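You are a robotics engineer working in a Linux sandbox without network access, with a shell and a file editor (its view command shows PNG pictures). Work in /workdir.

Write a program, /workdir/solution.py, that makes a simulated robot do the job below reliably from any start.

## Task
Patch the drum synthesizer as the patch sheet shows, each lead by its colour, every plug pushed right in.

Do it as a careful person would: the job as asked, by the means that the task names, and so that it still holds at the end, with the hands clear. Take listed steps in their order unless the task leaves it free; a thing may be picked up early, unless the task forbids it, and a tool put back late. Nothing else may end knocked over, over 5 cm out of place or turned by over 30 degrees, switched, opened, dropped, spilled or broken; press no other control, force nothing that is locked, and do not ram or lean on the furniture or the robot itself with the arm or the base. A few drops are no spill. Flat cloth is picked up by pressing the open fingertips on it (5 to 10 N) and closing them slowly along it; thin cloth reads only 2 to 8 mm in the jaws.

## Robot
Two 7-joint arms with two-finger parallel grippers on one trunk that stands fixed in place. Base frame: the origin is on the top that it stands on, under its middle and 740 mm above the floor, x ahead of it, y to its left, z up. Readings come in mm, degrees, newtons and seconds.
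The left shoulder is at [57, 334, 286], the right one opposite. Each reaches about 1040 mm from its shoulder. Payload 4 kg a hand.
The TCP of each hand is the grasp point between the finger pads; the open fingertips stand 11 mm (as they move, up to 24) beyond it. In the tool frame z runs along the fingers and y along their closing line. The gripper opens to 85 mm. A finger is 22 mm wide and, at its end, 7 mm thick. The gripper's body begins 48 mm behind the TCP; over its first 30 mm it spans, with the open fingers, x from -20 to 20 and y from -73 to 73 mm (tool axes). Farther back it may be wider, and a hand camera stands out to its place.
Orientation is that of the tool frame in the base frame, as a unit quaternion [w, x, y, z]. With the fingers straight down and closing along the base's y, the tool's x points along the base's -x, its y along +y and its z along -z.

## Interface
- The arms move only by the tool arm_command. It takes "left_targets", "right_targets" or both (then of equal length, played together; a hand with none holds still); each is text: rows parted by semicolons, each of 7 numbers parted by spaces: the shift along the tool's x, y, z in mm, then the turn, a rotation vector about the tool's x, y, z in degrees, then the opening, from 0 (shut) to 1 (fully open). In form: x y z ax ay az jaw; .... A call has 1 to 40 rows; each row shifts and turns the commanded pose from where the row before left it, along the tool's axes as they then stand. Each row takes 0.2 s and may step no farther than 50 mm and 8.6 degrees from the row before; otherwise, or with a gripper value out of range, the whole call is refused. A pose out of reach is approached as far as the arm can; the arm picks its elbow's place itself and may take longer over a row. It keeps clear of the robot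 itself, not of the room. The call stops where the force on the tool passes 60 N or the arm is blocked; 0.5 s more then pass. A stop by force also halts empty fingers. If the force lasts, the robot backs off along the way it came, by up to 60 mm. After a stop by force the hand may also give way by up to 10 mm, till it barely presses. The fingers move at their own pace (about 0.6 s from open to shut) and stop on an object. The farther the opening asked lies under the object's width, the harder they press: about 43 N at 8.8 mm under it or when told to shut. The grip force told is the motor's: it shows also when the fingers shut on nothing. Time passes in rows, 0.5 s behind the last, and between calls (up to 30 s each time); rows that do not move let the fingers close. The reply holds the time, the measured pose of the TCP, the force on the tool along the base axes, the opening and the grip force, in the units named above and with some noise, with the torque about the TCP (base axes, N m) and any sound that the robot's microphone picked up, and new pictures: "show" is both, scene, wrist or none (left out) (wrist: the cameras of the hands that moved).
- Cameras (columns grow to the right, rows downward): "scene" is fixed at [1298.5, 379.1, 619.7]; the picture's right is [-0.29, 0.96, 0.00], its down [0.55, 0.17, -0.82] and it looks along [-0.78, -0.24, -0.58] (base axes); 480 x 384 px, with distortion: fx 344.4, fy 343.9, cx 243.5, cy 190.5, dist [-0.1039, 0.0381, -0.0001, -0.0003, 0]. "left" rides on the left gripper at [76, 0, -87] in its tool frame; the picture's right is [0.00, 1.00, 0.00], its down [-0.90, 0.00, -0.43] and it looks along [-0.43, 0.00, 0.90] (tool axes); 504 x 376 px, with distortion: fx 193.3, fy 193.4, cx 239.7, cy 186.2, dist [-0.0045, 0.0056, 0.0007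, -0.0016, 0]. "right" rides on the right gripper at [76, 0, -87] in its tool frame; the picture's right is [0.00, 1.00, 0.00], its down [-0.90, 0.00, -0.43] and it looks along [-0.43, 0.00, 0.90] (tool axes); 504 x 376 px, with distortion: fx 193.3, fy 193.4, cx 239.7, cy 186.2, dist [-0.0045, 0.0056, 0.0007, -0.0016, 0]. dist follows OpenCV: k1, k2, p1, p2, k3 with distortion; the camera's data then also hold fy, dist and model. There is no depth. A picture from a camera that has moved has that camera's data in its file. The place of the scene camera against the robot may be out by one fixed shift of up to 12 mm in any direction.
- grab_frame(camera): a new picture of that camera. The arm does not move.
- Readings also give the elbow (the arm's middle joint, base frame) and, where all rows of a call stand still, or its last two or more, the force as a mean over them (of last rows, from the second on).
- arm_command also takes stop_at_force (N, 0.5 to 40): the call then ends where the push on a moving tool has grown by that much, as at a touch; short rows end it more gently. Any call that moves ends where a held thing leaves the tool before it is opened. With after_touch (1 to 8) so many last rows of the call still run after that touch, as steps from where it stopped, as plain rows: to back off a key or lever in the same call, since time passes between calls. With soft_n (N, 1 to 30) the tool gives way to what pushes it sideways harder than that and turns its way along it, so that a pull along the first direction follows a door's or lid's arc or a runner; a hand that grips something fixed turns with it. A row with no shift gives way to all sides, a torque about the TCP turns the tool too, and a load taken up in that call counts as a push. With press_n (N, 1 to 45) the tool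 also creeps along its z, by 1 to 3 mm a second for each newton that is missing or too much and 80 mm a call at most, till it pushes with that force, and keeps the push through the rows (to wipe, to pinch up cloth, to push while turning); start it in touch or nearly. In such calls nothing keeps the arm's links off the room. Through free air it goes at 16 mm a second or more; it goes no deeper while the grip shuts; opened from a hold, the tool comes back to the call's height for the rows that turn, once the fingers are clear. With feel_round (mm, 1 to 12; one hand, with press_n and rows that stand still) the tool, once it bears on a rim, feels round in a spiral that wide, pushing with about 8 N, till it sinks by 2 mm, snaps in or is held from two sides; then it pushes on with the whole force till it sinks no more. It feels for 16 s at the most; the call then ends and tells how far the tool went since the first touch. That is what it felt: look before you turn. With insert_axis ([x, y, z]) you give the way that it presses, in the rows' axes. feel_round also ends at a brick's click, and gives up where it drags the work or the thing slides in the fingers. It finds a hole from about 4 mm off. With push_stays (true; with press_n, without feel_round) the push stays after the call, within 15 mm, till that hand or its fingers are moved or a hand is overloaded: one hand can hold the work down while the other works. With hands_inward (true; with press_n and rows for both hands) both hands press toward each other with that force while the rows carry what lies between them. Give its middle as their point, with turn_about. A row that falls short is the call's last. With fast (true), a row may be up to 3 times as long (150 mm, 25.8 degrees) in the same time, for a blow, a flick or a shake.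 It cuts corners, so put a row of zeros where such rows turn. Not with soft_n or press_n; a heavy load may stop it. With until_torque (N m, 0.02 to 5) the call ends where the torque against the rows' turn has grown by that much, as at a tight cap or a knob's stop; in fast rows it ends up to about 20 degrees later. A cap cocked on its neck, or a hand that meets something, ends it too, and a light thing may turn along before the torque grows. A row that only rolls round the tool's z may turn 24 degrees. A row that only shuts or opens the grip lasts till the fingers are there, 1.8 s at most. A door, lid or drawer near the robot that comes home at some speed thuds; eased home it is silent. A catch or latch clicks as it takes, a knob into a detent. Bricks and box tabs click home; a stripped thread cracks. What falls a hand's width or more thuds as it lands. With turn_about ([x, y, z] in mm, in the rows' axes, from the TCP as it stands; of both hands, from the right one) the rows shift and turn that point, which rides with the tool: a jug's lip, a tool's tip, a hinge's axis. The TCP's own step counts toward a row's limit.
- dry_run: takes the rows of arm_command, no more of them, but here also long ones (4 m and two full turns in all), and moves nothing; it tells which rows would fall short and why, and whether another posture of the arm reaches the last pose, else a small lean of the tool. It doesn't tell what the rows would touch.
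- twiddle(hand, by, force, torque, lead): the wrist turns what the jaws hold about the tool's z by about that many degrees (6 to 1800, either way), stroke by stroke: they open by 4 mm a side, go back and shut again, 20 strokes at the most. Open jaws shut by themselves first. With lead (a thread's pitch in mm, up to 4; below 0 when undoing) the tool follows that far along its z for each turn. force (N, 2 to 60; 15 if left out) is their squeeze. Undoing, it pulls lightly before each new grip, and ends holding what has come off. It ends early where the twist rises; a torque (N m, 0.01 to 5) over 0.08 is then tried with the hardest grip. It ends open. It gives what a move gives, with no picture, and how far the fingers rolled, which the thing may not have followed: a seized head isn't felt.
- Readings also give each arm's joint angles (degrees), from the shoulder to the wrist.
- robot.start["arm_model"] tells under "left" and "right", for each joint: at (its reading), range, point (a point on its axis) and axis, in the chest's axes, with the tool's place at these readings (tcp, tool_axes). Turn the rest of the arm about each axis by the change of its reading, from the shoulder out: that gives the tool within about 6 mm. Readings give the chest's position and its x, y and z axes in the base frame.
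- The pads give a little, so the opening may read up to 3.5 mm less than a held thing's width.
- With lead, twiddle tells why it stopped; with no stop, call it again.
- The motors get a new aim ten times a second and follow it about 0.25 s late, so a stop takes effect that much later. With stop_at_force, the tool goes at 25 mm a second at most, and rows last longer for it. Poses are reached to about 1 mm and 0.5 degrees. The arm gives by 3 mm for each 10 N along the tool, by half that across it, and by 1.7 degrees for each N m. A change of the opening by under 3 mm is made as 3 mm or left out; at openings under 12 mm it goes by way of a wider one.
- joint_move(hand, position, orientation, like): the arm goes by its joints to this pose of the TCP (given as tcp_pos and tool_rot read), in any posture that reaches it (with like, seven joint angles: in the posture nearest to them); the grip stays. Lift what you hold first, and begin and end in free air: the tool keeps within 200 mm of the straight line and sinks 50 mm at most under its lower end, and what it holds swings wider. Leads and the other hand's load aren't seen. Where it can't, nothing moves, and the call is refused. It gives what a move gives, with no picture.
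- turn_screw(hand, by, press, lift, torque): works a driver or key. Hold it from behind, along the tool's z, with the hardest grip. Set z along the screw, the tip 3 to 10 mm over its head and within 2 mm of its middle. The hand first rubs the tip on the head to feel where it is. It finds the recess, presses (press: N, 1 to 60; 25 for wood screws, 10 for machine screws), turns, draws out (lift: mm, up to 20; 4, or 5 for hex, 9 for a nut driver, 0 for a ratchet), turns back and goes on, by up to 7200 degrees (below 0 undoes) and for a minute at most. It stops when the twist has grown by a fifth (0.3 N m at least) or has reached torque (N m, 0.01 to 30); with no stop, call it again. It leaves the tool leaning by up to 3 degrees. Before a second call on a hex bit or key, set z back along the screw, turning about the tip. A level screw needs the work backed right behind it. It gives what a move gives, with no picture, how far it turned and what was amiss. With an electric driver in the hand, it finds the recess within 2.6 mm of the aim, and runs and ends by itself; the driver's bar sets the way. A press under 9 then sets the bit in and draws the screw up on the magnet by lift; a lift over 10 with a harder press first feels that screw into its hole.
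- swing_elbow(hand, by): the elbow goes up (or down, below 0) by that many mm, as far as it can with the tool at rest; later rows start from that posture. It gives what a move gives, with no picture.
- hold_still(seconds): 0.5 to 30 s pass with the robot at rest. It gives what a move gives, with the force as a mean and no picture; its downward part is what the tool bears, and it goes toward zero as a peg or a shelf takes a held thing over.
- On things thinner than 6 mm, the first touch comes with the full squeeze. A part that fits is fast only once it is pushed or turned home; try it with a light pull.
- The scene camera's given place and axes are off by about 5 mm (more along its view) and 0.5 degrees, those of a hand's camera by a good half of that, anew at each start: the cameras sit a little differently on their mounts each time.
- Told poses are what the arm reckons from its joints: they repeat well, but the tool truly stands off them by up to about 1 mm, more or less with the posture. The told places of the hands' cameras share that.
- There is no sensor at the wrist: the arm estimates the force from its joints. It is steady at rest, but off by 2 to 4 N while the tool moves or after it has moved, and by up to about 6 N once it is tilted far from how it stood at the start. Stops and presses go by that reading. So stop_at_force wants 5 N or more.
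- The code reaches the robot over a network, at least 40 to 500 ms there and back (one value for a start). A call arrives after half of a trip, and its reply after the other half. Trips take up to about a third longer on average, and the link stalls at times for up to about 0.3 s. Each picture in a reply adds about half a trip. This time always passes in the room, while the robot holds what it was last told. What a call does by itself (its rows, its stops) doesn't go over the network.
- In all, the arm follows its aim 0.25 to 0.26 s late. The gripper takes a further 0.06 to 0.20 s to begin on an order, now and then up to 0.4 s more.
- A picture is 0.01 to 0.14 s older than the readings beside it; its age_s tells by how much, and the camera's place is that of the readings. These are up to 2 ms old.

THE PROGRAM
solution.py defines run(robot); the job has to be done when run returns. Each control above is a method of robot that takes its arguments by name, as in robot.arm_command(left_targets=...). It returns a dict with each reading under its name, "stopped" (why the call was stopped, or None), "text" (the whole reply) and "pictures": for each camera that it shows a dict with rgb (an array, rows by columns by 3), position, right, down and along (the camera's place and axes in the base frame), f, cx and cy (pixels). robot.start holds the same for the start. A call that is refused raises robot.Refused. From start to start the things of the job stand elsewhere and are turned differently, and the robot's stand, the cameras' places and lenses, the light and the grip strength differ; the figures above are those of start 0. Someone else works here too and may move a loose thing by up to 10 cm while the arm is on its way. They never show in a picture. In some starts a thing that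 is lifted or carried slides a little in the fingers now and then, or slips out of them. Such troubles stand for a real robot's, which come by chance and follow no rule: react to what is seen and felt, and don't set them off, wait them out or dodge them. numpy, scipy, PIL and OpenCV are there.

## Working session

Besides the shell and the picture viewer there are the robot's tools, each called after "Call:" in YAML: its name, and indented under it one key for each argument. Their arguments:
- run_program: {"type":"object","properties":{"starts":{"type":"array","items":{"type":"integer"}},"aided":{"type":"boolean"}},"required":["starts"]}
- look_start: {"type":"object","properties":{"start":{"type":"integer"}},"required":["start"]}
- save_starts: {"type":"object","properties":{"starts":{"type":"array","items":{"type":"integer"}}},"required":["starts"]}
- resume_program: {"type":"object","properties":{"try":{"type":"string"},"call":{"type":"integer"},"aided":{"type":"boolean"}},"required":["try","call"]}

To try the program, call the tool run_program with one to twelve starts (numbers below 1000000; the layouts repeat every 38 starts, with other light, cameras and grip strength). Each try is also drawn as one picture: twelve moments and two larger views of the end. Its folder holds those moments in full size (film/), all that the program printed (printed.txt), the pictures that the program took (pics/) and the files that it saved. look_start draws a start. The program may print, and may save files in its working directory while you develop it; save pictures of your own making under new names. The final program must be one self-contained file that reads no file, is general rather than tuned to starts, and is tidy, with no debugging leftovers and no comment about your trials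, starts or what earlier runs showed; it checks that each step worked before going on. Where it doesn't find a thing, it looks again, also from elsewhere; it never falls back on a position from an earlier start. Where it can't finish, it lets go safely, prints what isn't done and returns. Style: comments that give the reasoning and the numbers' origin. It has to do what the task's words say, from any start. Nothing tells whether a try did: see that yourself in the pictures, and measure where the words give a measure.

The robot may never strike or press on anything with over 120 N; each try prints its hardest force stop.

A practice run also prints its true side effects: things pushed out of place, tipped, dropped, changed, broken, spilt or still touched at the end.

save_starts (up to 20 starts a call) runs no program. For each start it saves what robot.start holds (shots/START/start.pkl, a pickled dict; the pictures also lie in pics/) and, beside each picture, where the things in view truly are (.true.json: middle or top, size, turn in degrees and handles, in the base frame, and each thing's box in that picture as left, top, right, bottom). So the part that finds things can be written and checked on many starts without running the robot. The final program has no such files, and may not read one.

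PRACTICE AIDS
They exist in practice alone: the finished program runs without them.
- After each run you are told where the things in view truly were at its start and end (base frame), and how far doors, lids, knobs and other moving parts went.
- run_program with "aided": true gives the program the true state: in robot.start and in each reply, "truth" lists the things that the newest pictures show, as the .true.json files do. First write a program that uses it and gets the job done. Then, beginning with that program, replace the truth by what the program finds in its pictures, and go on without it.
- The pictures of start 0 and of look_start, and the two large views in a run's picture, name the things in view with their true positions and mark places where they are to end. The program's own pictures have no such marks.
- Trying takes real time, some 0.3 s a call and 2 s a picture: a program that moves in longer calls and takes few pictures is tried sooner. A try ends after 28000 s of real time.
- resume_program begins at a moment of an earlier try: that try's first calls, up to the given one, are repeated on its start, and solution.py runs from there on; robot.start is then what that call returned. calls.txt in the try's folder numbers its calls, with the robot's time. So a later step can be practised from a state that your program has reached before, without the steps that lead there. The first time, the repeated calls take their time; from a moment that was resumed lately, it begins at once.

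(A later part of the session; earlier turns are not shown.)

```bash
cd /workdir && ls && ls dev src && wc -l src/*.py && cat src/10_core.py src/20_arm.py
```

```text
__pycache__
b.sh
dev
mont.py
pics
runs
shots
solution.py
src
src_old1
start0
t1.py
t2.py
t3.py
t4.py
t5.py
tr.py
v
dev:
base0.py
calls.py
e1.py
e2.py
e3.py
e4.py
e5.py
elbow.py
geo.py
held.py
lg.py
lim.py
mock.py
n.sh
off.py
old_arm.py
pics.py
pp.py
rec.py
s1.py
show.py
t_held.py
t_lie.py
t_plug.py
t_track.py

src:
10_core.py
20_arm.py
30_panel.py
40_leads.py
50_room.py
60_job.py
  218 src/10_core.py
  151 src/20_arm.py
  237 src/30_panel.py
  232 src/40_leads.py
  106 src/50_room.py
  609 src/60_job.py
 1553 total
"""Patches the drum synthesizer as its patch sheet shows.

The arm nearer to the synthesizer finds the panel, reads the sheet and then takes
one plug after another from where it lies. Over the jack both hand cameras measure
how the plug sits in the fingers. The pin is felt into the jack and let go, and the
fingertips press the plug home from above, which also tells how deep it sits. A cord
that has got under a plug is combed out. The synthesizer stands loose, so wherever
a cord could catch on the hand, the hand moves by feel.
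"""
import contextlib
import copy
import functools
import itertools
from collections import Counter, namedtuple

import cv2
import numpy as np
from scipy.optimize import least_squares, minimize
from scipy.spatial.transform import Rotation

UP = np.array([0.0, 0.0, 1.0])


class Trouble(Exception):
    """A step did not work; the caller may look again and retry."""


class Snag(Trouble):
    """The hand, or the lead in it, was held back on its way."""


# ---------------------------------------------------------------------------
# Geometry. Lengths are in mm and angles in degrees, in the base frame.
# ---------------------------------------------------------------------------

def unit(v):
    return v / np.linalg.norm(v, axis=-1, keepdims=True)


def heading(yaw):
    return np.array([np.cos(np.radians(yaw)), np.sin(np.radians(yaw)), 0.0])


def yaw_of(v):
    return np.degrees(np.arctan2(v[1], v[0]))


def wrap(angle):
    return (angle + 180.0) % 360.0 - 180.0


def turn(rotvec):
    return cv2.Rodrigues(np.radians(np.asarray(rotvec, float)))[0]


def turn_between(first, second):
    """Rotation vector from one attitude to another, in the axes of the first."""
    return np.degrees(Rotation.from_matrix(first.T @ second).as_rotvec())


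def box_distance(points, low, high):
    """Signed distance from a box whose edges run along the points' axes."""
    d = np.maximum(np.subtract(low, points), np.subtract(points, high))
    return np.linalg.norm(np.maximum(d, 0), axis=-1) + np.minimum(d.max(-1), 0)


def segment_distance(points, a, b):
    t = np.clip((points - a) @ (b - a) / ((b - a) @ (b - a)), 0, 1)
    return np.linalg.norm(points - a - t[..., None] * (b - a), axis=-1)


class Pose(namedtuple('Pose', 'p yaw pitch')):
    """A tool pose with a level closing line, which is all that this job needs.

    The hand's camera is on the side that yaw points to. At pitch 0 the fingers
    point down; a positive pitch swings them toward yaw, so the camera is on top.
    """

    @property
    def R(self):
        c, s = np.cos(np.radians(self.pitch)), np.sin(np.radians(self.pitch))
        h = heading(self.yaw)
        return np.column_stack([h * c + UP * s, (h[1], -h[0], 0.0), h * s - UP * c])

    def moved(self, by):
        return self._replace(p=self.p + by)

    def at_height(self, z):
        return self.moved(UP * (z - self.p[2]))

    def apart(self, other):
        """A distance in which a degree counts as much as it moves the camera."""
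        return np.linalg.norm([*(self.p - other.p), 2 * (self.yaw - other.yaw), 2 * (self.pitch - other.pitch)])

    def to_base(self, points):
        return self.p + np.asarray(points, float) @ self.R.T

    @staticmethod
    def placing(tool_point, place, yaw, pitch):
        """The pose that brings a point of the tool to a place."""
        return Pose(place - Pose(np.zeros(3), yaw, pitch).to_base(tool_point), yaw, pitch)


def trace(poses, step=40.0, swing=8.0):
    """Poses along straight legs, without the first, no more than a step apart."""
    out = []
    for a, b in zip(poses, poses[1:]):
        angle = np.hypot(b.yaw - a.yaw, b.pitch - a.pitch)
        n = int(np.ceil(max(np.linalg.norm(b.p - a.p) / step, angle / swing, 1)))
        out += [Pose(*(x + (y - x) * k / n for x, y in zip(a, b))) for k in range(1, n + 1)]
    return out


# ---------------------------------------------------------------------------
# The hand's shape, in the tool frame, for clearances and for what it hides.
# ---------------------------------------------------------------------------

CAMERA = np.array([76.0, 0.0, -87.0])
HALF_FINGER = 11.0


def fingertip(opening):
    """How far the tips stand beyond the TCP: each swings on a link of 57.5 mm."""
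    return np.sqrt(57.5 ** 2 - (opening / 2 - 5.5) ** 2) - 33.0


def hand_parts(opening):
    """The corners of convex parts, measured in pictures of one hand by the other."""
    y, z = opening / 2, fingertip(opening)
    knuckle = np.array([62.0, -87.0]) + np.array([-5.0, 21.0]) * (85 - opening) / 71
    finger = [
        (11, [(y, z), (y + 7, z), (y + 13, z - 9), (y, z - 38), (y + 13, z - 34)]),
        (13, [(y, z - 38), (y + 11, z - 28), (y + 31, z - 47), (y + 2, z - 51)]),
        (11, [(y + 20, z - 52), (y + 31, z - 47), knuckle + (7, 0), knuckle - (10, 10)]),
        (19, [(y + 1, z - 42), (y + 13, z - 42), (21, -80), (6, -80)])]
    parts = [np.array([(sx * half, sy * a, b) for sx in (-1, 1) for a, b in outline])
             for half, outline in finger for sy in (-1, 1)]
    ring = np.array([heading(a) for a in range(0, 360, 45)])
    parts.append(np.array([(sx * a, sy * b, c) for sx in (-1, 1) for sy in (-1, 1)
                           for a, b, c in ((18, 20, -48), (20, 43, -78), (34, 32, -105))]))
    parts.append(np.vstack([ring * 40 + UP * -105, ring * 45 + UP * -200]))
    parts.append(np.vstack([ring * 45 + UP * -200, ring * 48 + UP * -340]))
    parts.append(np.array(list(itertools.product((35, 77), (-47, 47), (-166, -141)))))
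    parts.append(np.array([(a, sy * 15, b) for sy in (-1, 1)
                           for a, b in ((88, -80), (62, -92), (74, -118), (100, -106))]))
    return parts


@functools.lru_cache(None)
def hand_points(opening):
    """Points on the parts' edges and diagonals, closer together than a plug is wide."""
    out = []
    for part in hand_parts(opening):
        for a, b in itertools.combinations(part, 2):
            out.append(np.linspace(a, b, int(np.linalg.norm(b - a) / (6 if a[2] > -150 else 30)) + 2))
    points = np.vstack(out)
    cells = np.round(points / np.clip(np.round(-points[:, 2:] / 12), 2, 14)).astype(int)
    return np.vstack([points[np.unique(cells, axis=0, return_index=True)[1]], *hand_parts(opening)])


# ---------------------------------------------------------------------------
# Pictures
# ---------------------------------------------------------------------------

class View:
    """A picture with its camera's place, which calibration may correct."""

    def __init__(self, name, picture, gains=1, mount=np.zeros(6)):
        self.name, self.lens, self.mount = name, picture, mount
        self.rgb = np.asarray(picture['rgb'], np.float32) * gains
        self.told = (np.array(picture['position'], float),
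                     np.array([picture[k] for k in ('right', 'down', 'along')], float))
        self.correct(0)
        self.seen = np.ones(self.rgb.shape[:2], np.float32)

    def correct(self, error):
        """Applies the mount's error and a further one: a shift and a turn in the camera's axes."""
        (position, axes), error = self.told, self.mount + error
        self.position, self.axes = position + error[:3] @ axes, turn(error[3:]).T @ axes

    def project(self, points):
        c = (np.asarray(points) - self.position) @ self.axes.T
        depth = np.maximum(c[..., 2], 1e-3)
        # Far outside the picture the lens polynomial would fold back into it.
        x, y = np.clip(c[..., 0] / depth, -2, 2), np.clip(c[..., 1] / depth, -2, 2)
        k1, k2, p1, p2, k3 = self.lens['dist']
        r = x * x + y * y
        gain = 1 + r * (k1 + r * (k2 + r * k3))
        return np.stack([
            self.lens['cx'] + self.lens['f'] * (x * gain + 2 * p1 * x * y + p2 * (r + 2 * x * x)),
            self.lens['cy'] + self.lens['fy'] * (y * gain + 2 * p2 * x * y + p1 * (r + 2 * y * y))], -1)

    def rays(self, pixels):
        lens = self.lens
        matrix = np.array([[lens['f'], 0, lens['cx']], [0, lens['fy'], lens['cy']], [0, 0, 1]])
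        xy = cv2.undistortPoints(np.asarray(pixels, float).reshape(-1, 1, 2), matrix,
                                 np.asarray(lens['dist'], float))[:, 0]
        return unit(np.column_stack([xy, np.ones(len(xy))]) @ self.axes)

    def sample(self, image, points):
        """An image's values at a 2-D array of points in the room; 0 outside it."""
        uv = self.project(points).astype(np.float32)
        return cv2.remap(image, uv[..., 0], uv[..., 1], cv2.INTER_LINEAR)

    def hide(self, parts):
        """Marks the pixels behind convex parts as telling nothing."""
        for part in parts:
            a, b = np.triu_indices(len(part), 1)
            points = np.vstack([part[a] + (part[b] - part[a]) * t for t in np.linspace(0, 1, 6)])
            c = (points - self.position) @ self.axes.T
            points = points[(c[:, 2] > 8) & (np.abs(c[:, :2]).max(1) < 2 * c[:, 2])]
            if len(points) > 2:
                hull = cv2.convexHull(np.round(self.project(points) * 8).astype(np.int32))
                cv2.fillConvexPoly(self.seen, hull, 0.0, shift=3)


def plane_grid(origin, across, down, us, vs):
    return origin + np.asarray(us)[None, :, None] * across + np.asarray(vs)[:, None, None] * down


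# ---------------------------------------------------------------------------
# The arms
# ---------------------------------------------------------------------------

FULL_OPENING = 85.0
UPPER_ARM, FOREARM, TOOL_LENGTH = 421.0, 314.0, 310.0       # between the arm model's joints
STILL = np.zeros(6)
TOUCH = 7.0     # N: over the reading's error of 4, under the 10 that drag the synthesizer


class Arm:
    """One arm: its readings, its moves and its camera."""

    def __init__(self, robot, name, readings):
        self.robot, self.name, self.readings = robot, name, readings
        second_joint = robot.start['arm_model'][name]['point'][1]
        self.shoulder = readings['chest position'] + second_joint @ np.array(readings['chest axes'])
        self.opening = min(self.width, FULL_OPENING)
        self.mount = np.zeros(6)
        self.gains = np.ones(3, np.float32)
        self.heard = ''

    def reading(self, what):
        return np.array(self.readings[f'{self.name}_{what}'], float)

    @property
    def p(self):
        return self.reading('tcp_pos')

    @property
    def R(self):
        return Rotation.from_quat(self.reading('tool_rot'), scalar_first=True).as_matrix()

    @property
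    def width(self):
        return float(self.reading('gripper_width'))

    @property
    def force(self):
        return self.reading('force')

    def outward(self, place):
        return yaw_of(place - self.shoulder)

    def unwound(self, pose):
        """The pose with its yaw counted within the last joint's range, whose
        middle lies where the camera is on the side away from the shoulder."""
        outward = self.outward(pose.p)
        return pose._replace(yaw=outward + wrap(pose.yaw - outward))

    @property
    def pose(self):
        R = self.R
        return self.unwound(Pose(self.p, yaw_of(R[:, 1]) + 90, np.degrees(np.arctan2(R[2, 0], -R[2, 2]))))

    def parts(self):
        return [self.p + part @ self.R.T for part in hand_parts(min(self.width, FULL_OPENING))]

    def forearm(self, pose):
        """Points from the wrist to the elbow, with the elbow as high as it can be."""
        wrist = pose.to_base((0, 0, -TOOL_LENGTH))
        span, axis = np.linalg.norm(wrist - self.shoulder), unit(wrist - self.shoulder)
        along = min((UPPER_ARM ** 2 - FOREARM ** 2 + span ** 2) / (2 * span), UPPER_ARM)
        elbow = self.shoulder + along * axis + np.sqrt(UPPER_ARM ** 2 - along ** 2) * unit(UP - axis * axis[2])
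        return np.linspace(wrist, elbow, 12)

    def lift_elbow(self):
        """The arm lets its elbow sink when the hand turns; this brings it back up."""
        lack = self.forearm(self.pose)[-1, 2] - self.reading('elbow')[2]
        if lack > 30:
            with contextlib.suppress(self.robot.Refused):
                self.readings.update(self.robot.swing_elbow(hand=self.name, by=float(lack)))
                note('  elbow', lack, self.forearm(self.pose)[-1, 2] - self.reading('elbow')[2], self.reading('joint angles'))

    def targets(self, rows):
        jaw = self.opening / FULL_OPENING
        return {f'{self.name}_targets': ';'.join(' '.join(f'{v:.3f}' for v in (*row, jaw)) for row in rows)}

    def rows_along(self, poses, step=48.0, swing=8.4):
        """Rows from here through the poses, a little under the interface's limits."""
        p, R, rows = self.p, self.R, []
        for pose in trace([self.pose, *map(self.unwound, poses)], step, swing):
            shift, rotation = pose.p - p, turn_between(R, pose.R)
            n = int(np.linalg.norm(rotation) / (swing + 0.1)) + 1
            for _ in range(n):
                rows.append(np.r_[shift @ R, rotation] / n)
                R = R @ turn(rotation / n)
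            p = pose.p
        return rows

    def reaches(self, *poses):
        """Whether the arm could follow this path from where it is."""
        rows = self.rows_along(poses, step=250.0, swing=25.0)
        return 'fall short' not in self.robot.dry_run(**self.targets(rows[:40]))['text']

    def call(self, rows, **options):
        """Sends rows; tells why the call stopped, if it did."""
        self.heard = ''
        for first in range(0, len(rows), 40):
            self.readings.update(self.robot.arm_command(**self.targets(rows[first:first + 40]), **options))
            lines = self.readings['text'].splitlines()
            self.heard += ' '.join(line for line in lines if line.startswith('heard'))
            why = self.readings['stopped'] or next((line for line in lines if 'out of reach' in line), None)
            if why:
                return why
        return None

    def go(self, *poses, step=48.0, **options):
        """Moves through poses and comes to rest, or raises why it didn't."""
        why = self.call(self.rows_along(poses, step) + [STILL], **options)
        if why:
            raise Trouble(why)

    def feel(self, *poses, step=10.0):
        """Moves until something holds the hand back; tells whether it got through.

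        The reading's own error can stop it too, but not twice at one place.
        """
        ahead, stops = trace([self.pose, *map(self.unwound, poses)], step, 4.0), []
        while why := self.call(self.rows_along(ahead) + [STILL], stop_at_force=TOUCH):
            here = self.pose
            note('  stop', why[17:70], here.p, here.yaw, here.pitch, self.force, 'to', ahead[-1].p)
            if len(stops) == 3 or any(here.apart(stop) < 18 for stop in stops):
                return False
            stops.append(here)
            ahead = ahead[np.argmin([pose.apart(here) for pose in ahead]) + 1:] or ahead[-1:]
        return True

    def set_fingers(self, opening):
        self.opening = opening
        self.call([STILL])

    def unfold(self, pose):
        """Goes by the joints to a pose, with the elbow up and no joint near its end."""
        outward = self.outward(pose.p)
        like = [-outward, 35, 0, 75, 0, 60, wrap(outward - pose.yaw)]
        try:
            self.readings.update(self.robot.joint_move(
                hand=self.name, position=pose.p.tolist(), like=[float(angle) for angle in like],
                orientation=Rotation.from_matrix(pose.R).as_quat(scalar_first=True).tolist()))
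        except self.robot.Refused:
            return False
        return np.linalg.norm(self.p - pose.p) < 10

    def picture(self):
        reply = self.robot.grab_frame(camera=self.name)
        view = View(self.name, reply['pictures'][self.name], self.gains, self.mount)
        view.hide(self.parts())
        return view
```

```bash
cd /workdir && cat src/30_panel.py src/40_leads.py
```

```text
# ---------------------------------------------------------------------------
# The synthesizer and its patch sheet. Both carry the same drawing; its sizes
# were measured in calibrated pictures. On the drawing u runs to the right and
# v to the front, from the first jack of the first module.
# ---------------------------------------------------------------------------

JACK_PITCH = np.array([56.0, 46.0])
JACKS = list(itertools.product(range(4), range(4)))     # (module, row)
KNOB_V = -47.0
PANEL_Z = 61.0                                          # a 50 mm case on an 11 mm board
BOARD_Z = 11.0
DRAWING_MIDDLE = np.array([84.0, 48.0])
MODULE_COLOURS = np.array([(238, 220, 178), (172, 190, 190), (235, 186, 146), (186, 196, 138)], np.float32)
MOUNT_ERROR = np.repeat([2.0, 0.3], 3)                  # as the interface tells them
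POSTURE_ERROR = np.repeat([0.6, 0.12], 3)
SHEET_SCALE = 1.08
SHEET_LEAN = 30.0
SHEET_EDGES = ((-48.0, -114.0), (378.0, 191.0))         # an A3 page, in mm from its first jack


def drawing(u, v, frame):
    """The panel's coloured modules, jacks and knobs inside a frame of one colour."""
    module = np.clip(np.round(u / JACK_PITCH[0]), 0, 3)
    row = np.clip(np.round(v / JACK_PITCH[1]), 0, 3)
    du = u - module * JACK_PITCH[0]
    image = MODULE_COLOURS[module.astype(int)]
    image[np.hypot(du, v - row * JACK_PITCH[1]) < 5.5] = 70
    image[np.hypot(du, v - KNOB_V) < 10.5] = 50
    off = np.maximum(np.abs(u - DRAWING_MIDDLE[0]) - 112, np.abs(v - DRAWING_MIDDLE[1]) - 116)
    image[off > 0] = 50
    image[off > 6] = frame
    return image, (off < 11).astype(np.float32)


def tints(rgb):
    """Log brightness and two log colour ratios: a cast only shifts these."""
    r, g, b = np.moveaxis(np.log(rgb + 12.0), -1, 0)
    return np.stack([(r + g + b) / 6, (r - b) * 2, (g - (r + b) / 2) * 4], -1).astype(np.float32)


def likeness(image, template, mask):
    """Normalised correlation of a masked colour template at every place."""
    n = mask.sum()
    template = (template - np.tensordot(mask, template, 2) / n) * mask[..., None]
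    power = cv2.matchTemplate((image * image).sum(2), mask, cv2.TM_CCORR)
    for channel in cv2.split(image):
        power -= cv2.matchTemplate(channel, mask, cv2.TM_CCORR) ** 2 / n
    match = cv2.matchTemplate(image, template.astype(np.float32), cv2.TM_CCORR)
    return match / np.sqrt(np.maximum(power, n * 0.02) * (template ** 2).sum())


def peak(scores):
    """The highest value and its column and row, to a fraction of a cell."""
    j, i = np.unravel_index(scores.argmax(), scores.shape)
    place = np.array([i, j], float)
    for k, line in enumerate((scores[j, max(i - 1, 0):i + 2], scores[max(j - 1, 0):j + 2, i])):
        if len(line) == 3:
            place[k] += (line[0] - line[2]) / (2 * (line[0] + line[2] - 2 * line[1]) - 1e-9)
    return scores[j, i], place


class Panel:
    """Where the synthesizer stands."""

    def __init__(self, origin, yaw):
        self.origin, self.yaw = np.array(origin, float), yaw
        self.right, self.front = heading(yaw), heading(yaw - 90)

    def place(self, u, v, z=None):
        p = self.origin + u * self.right + v * self.front
        return p if z is None else np.array([p[0], p[1], z])

    def jack(self, jack):
        return self.place(*JACK_PITCH * jack)

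    def grid(self, us, vs):
        return plane_grid(self.origin, self.right, self.front, us, vs)

    def local(self, points):
        """Points as u, v and the height over the table."""
        return (points - self.origin * (1, 1, 0)) @ np.array([self.right, self.front, UP]).T

    @property
    def middle(self):
        return self.place(*DRAWING_MIDDLE)

    @staticmethod
    def around(middle, yaw):
        return Panel(middle - Panel(np.zeros(3), yaw).middle, yaw)

    def moved(self, shift, swing):
        return Panel.around(self.middle + (*shift, 0), self.yaw + swing)


def search_panel(view, middle, reach, yaws, cell):
    """Looks for the panel in a top view of its plane; gives a score and a Panel."""
    n = int(175 / cell)
    span = np.arange(-int(reach / cell) - n, int(reach / cell) + n + 1) * cell
    grid = plane_grid(np.array([*middle[:2], PANEL_Z]), heading(0), heading(90), span, span)
    image = tints(view.sample(view.rgb, grid))
    seen = view.sample(view.seen, grid) > 0.5
    if not seen.any():
        return 0.0, None
    image[~seen] = image[seen].mean(0)
    offsets = plane_grid(np.zeros(3), heading(0), heading(90), *[np.arange(-n, n + 1) * cell] * 2)
    best = 0.0, None
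    for yaw in yaws:
        right, front = heading(yaw), heading(yaw - 90)
        template, mask = drawing(offsets @ right + DRAWING_MIDDLE[0], offsets @ front + DRAWING_MIDDLE[1], 50)
        score, place = peak(likeness(image, tints(cv2.GaussianBlur(template, (0, 0), 0.8)), mask))
        if score > best[0]:
            best = score, Panel.around(grid[n, n] + (*place * cell, 0), yaw)
    return best


def spot_jacks(view, panel, reach, jacks=JACKS):
    """The pixels of the empty jacks that lie within reach of where they should."""
    cell, half = 0.5, 10.0
    span = np.arange(-half - reach, half + reach + cell / 2, cell)
    grey = view.rgb.mean(2)
    found = {}
    for jack in jacks:
        centre = panel.jack(jack)
        grid = plane_grid(centre, panel.right, panel.front, span, span)
        n = int(round(reach / cell))
        if view.sample(view.seen, grid[n:-n, n:-n]).min() < 0.5:
            continue
        # A 7 mm hole in a grey 15 mm ring, blurred as the camera's pixels blur it.
        r = np.hypot(*np.meshgrid(span[n:-n], span[n:-n]))
        ring = np.select([r < 3.5, r < 7.5], [0.0, 0.55], 1.0).astype(np.float32)
        pixels = view.project([centre, centre + panel.right, centre + panel.front])
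        blur = np.clip(0.8 / cell / np.linalg.norm(pixels[1:] - pixels[0], axis=1), 0.7, 6)
        ring = cv2.GaussianBlur(ring, (0, 0), blur[0], sigmaY=blur[1])
        score, place = peak(cv2.matchTemplate(view.sample(grey, grid), ring, cv2.TM_CCOEFF_NORMED))
        du, dv = place * cell - reach
        if score > 0.85 and max(abs(du), abs(dv)) < reach - cell:
            found[jack] = view.project(centre + du * panel.right + dv * panel.front)
    return found


def jack_misses(view, panel, jacks):
    """In units of the 0.25 pixels to which a jack is found."""
    return (view.project([panel.jack(j) for j in jacks]) - list(jacks.values())).ravel() / 0.25


def adjust(panel, sightings, loose=()):
    """Fits the panel's pose to the jacks seen in views, and with it the mounts of
    the cameras named as loose.

    Each view may be off a little by itself, since the arm stands off its told
    pose. Gives the panel, the mounts' changes and the rms miss in pixels.
    """
    spread = np.r_[10.0, 10.0, 2.0, np.tile(MOUNT_ERROR, len(loose)), np.tile(POSTURE_ERROR, len(sightings))]

    def unpack(x):
        errors = x[3:].reshape(-1, 6)
        return panel.moved(x[:2], x[2]), dict(zip(loose, errors)), errors[len(loose):]

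    def misses(x):
        trial, mounts, postures = unpack(x)
        for (view, _), posture in zip(sightings, postures):
            view.correct(mounts.get(view.name, 0) + posture)
        return np.concatenate([jack_misses(view, trial, jacks) for view, jacks in sightings] + [x / spread])

    x = least_squares(misses, spread * 0, loss='soft_l1').x
    return *unpack(x)[:2], 0.25 * np.sqrt(np.mean(misses(x)[:-len(spread)] ** 2))


def white_balance(views, face):
    """The gains that give the modules on the panel or the sheet their own colours.
    Glare only adds light, so the darker half of the samples is used."""
    steps = np.arange(4)
    grid = face.grid(np.add.outer(steps * JACK_PITCH[0], (-18, 18)).ravel(), steps * JACK_PITCH[1])
    ratios = np.vstack([(view.sample(view.rgb, grid) / np.repeat(MODULE_COLOURS, 2, 0))
                        [view.sample(view.seen, grid) > 0.5] for view in views])
    if len(ratios) < 8:
        return np.ones(3, np.float32)
    level = ratios.mean(1)
    return (1 / np.median(ratios[level <= np.median(level)], 0)).astype(np.float32)


class Sheet:
    """Where the patch sheet stands: its first jack, its turn and its lean."""

    def __init__(self, origin, yaw, lean):
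        self.origin, self.yaw, self.lean = np.array(origin, float), yaw, lean
        self.right = heading(yaw)
        self.down = heading(yaw - 90) * np.sin(np.radians(lean)) - UP * np.cos(np.radians(lean))
        self.normal = np.cross(self.down, self.right)

    def grid(self, us, vs):
        return plane_grid(self.origin, self.right * SHEET_SCALE, self.down * SHEET_SCALE, us, vs)

    @property
    def corners(self):
        return plane_grid(self.origin, self.right, self.down, *zip(*SHEET_EDGES)).reshape(-1, 3)

    def distance(self, points):
        """From the page, and from the stand that fills the wedge behind it."""
        (left, top), (right, bottom) = SHEET_EDGES
        local = (points - self.origin) @ np.array([self.right, self.down, self.normal]).T
        depth = 5 + np.clip(local[..., 1] - top, 0, None) * np.tan(np.radians(self.lean))
        local[..., 2] = np.where(local[..., 2] < 0, np.minimum(local[..., 2] + depth, 0), local[..., 2])
        return box_distance(local, (left, top, -1), (right, bottom + 20, 1))


def search_sheet(view, panel):
    """Looks for the sheet, which stands on the table behind the synthesizer."""
    cell = 4.0
    us, vs = np.arange(-44, 213, cell), np.arange(-80, 177, cell)
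    template, mask = drawing(*np.meshgrid(us, vs), (225, 205, 185))
    template = tints(cv2.GaussianBlur(template, (0, 0), 0.8))
    # The dots, which differ from patch to patch, are left out of the match.
    for jack in JACKS:
        mask[np.hypot(*np.meshgrid(us - jack[0] * JACK_PITCH[0], vs - jack[1] * JACK_PITCH[1])) < 13] = 0
    image = tints(view.rgb)
    best = 0.0, None
    wide, tall = np.arange(-500, 400, cell), np.arange(-120, 217, cell)
    height = SHEET_EDGES[1][1] * np.cos(np.radians(SHEET_LEAN))
    for swing, v in itertools.product(range(-24, 25, 4), range(-400, -150, 15)):
        sheet = Sheet(panel.place(-200, v, height), panel.yaw + swing, SHEET_LEAN)
        score, place = peak(likeness(view.sample(image, sheet.grid(wide, tall)), template, mask))
        if score > best[0]:
            du, dv = place * cell + (wide[0] - us[0], tall[0] - vs[0])
            best = score, Sheet(sheet.grid([du], [dv])[0, 0], sheet.yaw, sheet.lean)
    if best[1] is None:
        return best

    def unlike(x):
        return -likeness(view.sample(image, Sheet(x[:3], *x[3:]).grid(us, vs)), template, mask)[0, 0]

    x = np.r_[best[1].origin, best[1].yaw, best[1].lean]
    fit = minimize(unlike, x, method='Nelder-Mead', options=dict(
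        initial_simplex=np.vstack([x, x + np.diag([6, 6, 6, 3, 3])]), xatol=0.2, fatol=1e-4))
    return -fit.fun, Sheet(fit.x[:3], *fit.x[3:])


# ---------------------------------------------------------------------------
# The leads. A plug is a chrome pin, a coloured barrel and a black strain
# relief; sizes and colours were measured in calibrated, balanced pictures.
# ---------------------------------------------------------------------------

PIN, BARREL, RELIEF = 30.0, 28.0, 10.0
PIN_RADIUS, RADIUS, RELIEF_RADIUS = 3.1, 7.0, 4.4
LEAD_COLOURS = {'red': (200, 45, 40), 'blue': (50, 80, 150), 'yellow': (240, 195, 45),
                'green': (55, 125, 55), 'purple': (110, 55, 150), 'white': (235, 228, 212)}
WOOD, DARK_WOOD, BOARD_COLOUR = (180, 135, 80), (90, 50, 30), (120, 97, 78)


class Plug(namedtuple('Plug', 'middle axis')):
    """The middle of the barrel and the direction of the pin."""

    @property
    def tip(self):
        return self.middle + self.axis * (BARREL / 2 + PIN)

    @property
    def tail(self):
        return self.middle - self.axis * (BARREL / 2 + RELIEF)

    def in_tool(self, p, R):
        return Plug((self.middle - p) @ R, self.axis @ R)

    def in_base(self, p, R):
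        return Plug(p + R @ self.middle, R @ self.axis)

    @property
    def lowest(self):
        """The height of the lowest point: of the tip, or of a rim of the barrel."""
        rise = self.axis[..., 2]
        rim = -BARREL / 2 * np.abs(rise) - RADIUS * np.sqrt(1 - rise ** 2)
        return self.middle[..., 2] + np.minimum(rim, (BARREL / 2 + PIN - PIN_RADIUS) * rise - PIN_RADIUS)

    def distance(self, points):
        end = self.axis * (BARREL / 2 - RADIUS / 2)
        return np.minimum(segment_distance(points, self.middle - end, self.middle + end) - RADIUS,
                          segment_distance(points, self.tail, self.tip) - PIN_RADIUS)


def hue(rgb):
    """Two log colour ratios, which shade hardly changes."""
    return tints(np.asarray(rgb, np.float32))[..., 1:] / np.float32((2, 3))


def ramp(value, none, full):
    return np.clip((value - none) / (full - none), 0, 1)


def colourness(rgb, colour):
    """From 0 to 1, how much nearer each pixel is to a lead's colour than to any other."""
    rivals = [value for name, value in LEAD_COLOURS.items() if name != colour] + [WOOD, DARK_WOOD]
    if colour != 'white':
        rivals += [BOARD_COLOUR, *MODULE_COLOURS]
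    hues = hue(rgb)
    own, *others = [np.linalg.norm(hues - hue(value), axis=-1) for value in [LEAD_COLOURS[colour]] + rivals]
    share = ramp(np.min(others, 0) - own, -0.3, 0.3)
    return share * ramp(rgb.mean(-1), 90, 160) if colour == 'white' else share


def darkness(rgb):
    return ramp(rgb.max(-1), 120, 60)


def read_patch(view, sheet):
    """The two jacks of each colour, from the dots on the sheet's drawing."""
    span = np.arange(-7.0, 7.5)
    disc = np.hypot(*np.meshgrid(span, span)) <= 7
    rgb = view.rgb * white_balance([view], sheet)
    patch = {}
    for jack in JACKS:
        grid = sheet.grid(span + jack[0] * JACK_PITCH[0], span + jack[1] * JACK_PITCH[1])
        if view.sample(view.seen, grid).min() < 0.5:
            raise Trouble('a part of the sheet is hidden')
        # Another lead's line may cross a dot, but covers less than half of it.
        dot = view.sample(rgb, grid)
        share, colour = max((colourness(dot, colour)[disc].mean(), colour) for colour in LEAD_COLOURS)
        if share > (0.7 if colour == 'white' else 0.4):
            patch.setdefault(colour, []).append(jack)
    if not patch or any(len(jacks) != 2 for jacks in patch.values()):
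        raise Trouble('the dots on the sheet do not pair up')
    return patch


def plug_layers(view, colour):
    """A picture prepared for plug_evidence: its tints, how much a pixel or one
    beside it has the colour, how dark it is, and whether it is seen."""
    own = cv2.dilate(colourness(view.rgb, colour), np.ones((3, 3)))
    return np.dstack([np.log(view.rgb + 25), view.seen]), np.dstack([own, darkness(view.rgb), view.seen])


def plug_evidence(view, layers, middles, axes):
    """How well a picture bears out each of many plug poses, feature by feature.

    Points just inside and outside the outline should differ, the barrel should
    have its colour and the relief should be dark. Each feature counts above 0
    where it is there, below 0 where it is not, and 0 where it is hidden.
    """
    sight = middles - view.position
    pixel = np.linalg.norm(sight, axis=1)[:, None, None] / view.lens['f']
    sight = unit(sight)
    side = unit(np.cross(axes, sight))
    ahead = np.cross(sight, side)                       # along the axis as the picture shows it
    near = np.cross(axes, side)

    def at(along, across):
        along, across = (a.ravel()[:, None] for a in np.broadcast_arrays(along, across))
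        return middles[:, None] + along * axes[:, None] + across * side[:, None]

    def edge(points, outward, coloured):
        inner, outer = (view.sample(layers[0], points + outward[:, None] * pixel * k) for k in (-0.9, 0.9))
        step = inner[..., :3] - outer[..., :3]
        # A change of colour tells more than one of brightness, which shadows make too.
        step = np.linalg.norm(step - 0.6 * step.mean(-1, keepdims=True), axis=-1)
        weight = 0.25 + 0.75 * view.sample(layers[1], points)[..., 0] if coloured else 1.0
        return np.mean((weight * step / (step + 0.18) - 0.25) * inner[..., 3] * outer[..., 3], 1)

    half, both = BARREL / 2, np.array([[-1.0], [1.0]])
    angles = np.radians(np.linspace(-45, 45, 5))[:, None]
    arc = np.sin(angles) * side[:, None] + np.cos(angles) * near[:, None]
    features = []
    for sign, neck in ((-1, RELIEF_RADIUS), (1, PIN_RADIUS)):
        # On an end that faces the camera, the colour goes on to the pin or relief.
        rim = np.where(sign * np.sum(axes * sight, 1) < 0, neck, RADIUS)[:, None, None]
        features += [
            edge(at(np.linspace(2 - half, half - 2, 9), sign * RADIUS), sign * side, True),
            edge(at(sign * half, 0) + arc * rim, sign * ahead, True),
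            edge(at(half + np.linspace(3, PIN - 4, 9), sign * PIN_RADIUS), sign * side, False)]
    fill = view.sample(layers[1], at(np.linspace(3 - half, half - 3, 6), both * 3.5))
    relief = view.sample(layers[1], at(-half - np.linspace(4, RELIEF - 2, 3), both))
    return np.array(features + [np.mean((fill[..., 0] - 0.6) * fill[..., 2], 1),
                                np.mean((relief[..., 1] - 0.6) * relief[..., 2], 1)])


def fit_plug(views, colour, guess, frame, spread, ground=None):
    """The plug near a guess that the views bear out best, and the evidence in each.

    frame holds three directions: along the guess, and two across it. spread
    tells how far the guess may be off along them (mm), and how far it may point
    off toward the last two (degrees). Ever narrower clouds of poses are tried,
    each drawn round the best of the one before. Where the height of the ground
    is given, a plug that rests on it is preferred.
    """
    layers = [plug_layers(view, colour) for view in views]
    spread, random = np.array(spread, float), np.random.default_rng(0)

    def plugs(x):
        return guess.middle + x[:, :3] @ frame, unit(guess.axis + np.radians(x[:, 3:]) @ frame[1:])

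    def evidence(x):
        return np.array([plug_evidence(view, layer, *plugs(x)) for view, layer in zip(views, layers)])

    mean, cover = np.zeros(5), np.diag(spread ** 2)
    for count in (1500, 600, 400, 300, 300, 200, 200, 200, 200):
        x = random.multivariate_normal(mean, cover, count)
        scores = evidence(x).sum((0, 1)) - 0.02 * np.sum((x / spread) ** 2, 1)
        if ground is not None:
            over = Plug(*plugs(x)).lowest - ground
            scores -= np.maximum(-0.15 * over, 0.04 * np.minimum(over, 8))
        best = x[np.argsort(scores)[-30:]]
        mean, cover = best.mean(0), 1.3 * np.cov(best.T) + 0.1 * cover
    middles, axes = plugs(mean[None])
    return Plug(middles[0], axes[0]), evidence(mean[None])[..., 0]


def convincing(evidence):
    """A plug in clear view scores 2 to 3; a cord, a print or a shadow under 1.2."""
    return evidence.sum() > 1.3 and evidence[-2] > 0.1


def level_frame(plug):
    """Along a plug, level across it, and up across it."""
    side = unit(np.cross(UP, plug.axis))
    return np.array([plug.axis, side, np.cross(plug.axis, side)])


def locate_plug(views, colour, guess, ground, sideways):
    """A loose plug from two views, where the guess fits the first one to so many mm.

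    A single view hardly shows how near a plug is, or how far its cord lifts its tail.
    """
    sight = unit(guess.middle - views[0].position)
    side = unit(np.cross(sight, guess.axis))
    frame = np.array([np.cross(side, sight), side, sight])
    floor = ground(guess.middle)
    plug, _ = fit_plug(views, colour, guess, frame, (sideways, sideways, 10, 2 * sideways, 15), floor)
    plug, evidence = fit_plug(views, colour, plug, frame, (1.5, 1, 3, 3, 6), floor)
    return plug._replace(middle=plug.middle + UP * max(floor - plug.lowest, 0)), evidence


def search_plugs(view, colour, ground):
    """The lying plugs of a colour in one picture, best first.

    A filter shaped like a plug is run over a top view, which is laid on the
    heights that ground gives. Its peaks are then put to the test of fit_plug.
    """
    cell = 2.0
    span = np.arange(-150, 151) * cell
    grid = plane_grid(view.position * (1, 1, 0), heading(0), heading(90), span, span)
    grid[..., 2] = ground(grid) + RADIUS
    seen = view.sample(view.seen, grid)
    own = view.sample(colourness(view.rgb, colour), grid) * seen
    dark = view.sample(darkness(view.rgb), grid) * seen
    offsets = plane_grid(np.zeros(3), heading(0), heading(90), *[np.arange(-22, 23) * cell] * 2)

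    def area(yaw, first, last, inner, outer):
        along, across = offsets @ heading(yaw), np.abs(offsets @ heading(yaw + 90))
        mask = (along >= first) & (along <= last) & (across >= inner) & (across <= outer)
        return mask.astype(np.float32) / mask.sum()

    yaws, half, scores = np.arange(0, 360, 10), BARREL / 2, []
    for yaw in yaws:
        barrel = area(yaw, 2 - half, half - 2, 0, RADIUS - 1.5)
        flanks = area(yaw, -half, half, RADIUS + 2, RADIUS + 7)
        relief = area(yaw, -half - RELIEF + 1, -half - 2, 0, 2.5)
        pin = area(yaw, half + 2, half + 20, 0, 2.5)
        cord = area(yaw, -half - RELIEF - 16, -half - RELIEF - 2, 0, 2)
        scores.append(cv2.filter2D(own, -1, barrel - 0.7 * flanks - 0.3 * relief + 0.3 * cord)
                      + cv2.filter2D(dark, -1, 0.5 * relief - 0.25 * pin - 0.25 * flanks))
    score, direction = np.max(scores, 0), yaws[np.argmax(scores, 0)]
    peaks = np.argwhere((score == cv2.dilate(score, np.ones((7, 7)))) & (score > 0.7))
    found = []
    for peak_cell in sorted(map(tuple, peaks), key=lambda at: -score[at])[:6]:
        guess = Plug(grid[peak_cell], heading(direction[peak_cell]))
        plug, evidence = fit_plug([view], colour, guess, level_frame(guess), (2, 2, 1.5, 5, 3))
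        if convincing(evidence[0]) and all(np.linalg.norm(plug.middle - other.middle) > 10 for _, other in found):
            found.append((evidence.sum(), plug))
    return [plug for _, plug in sorted(found, key=lambda entry: -entry[0])]
```

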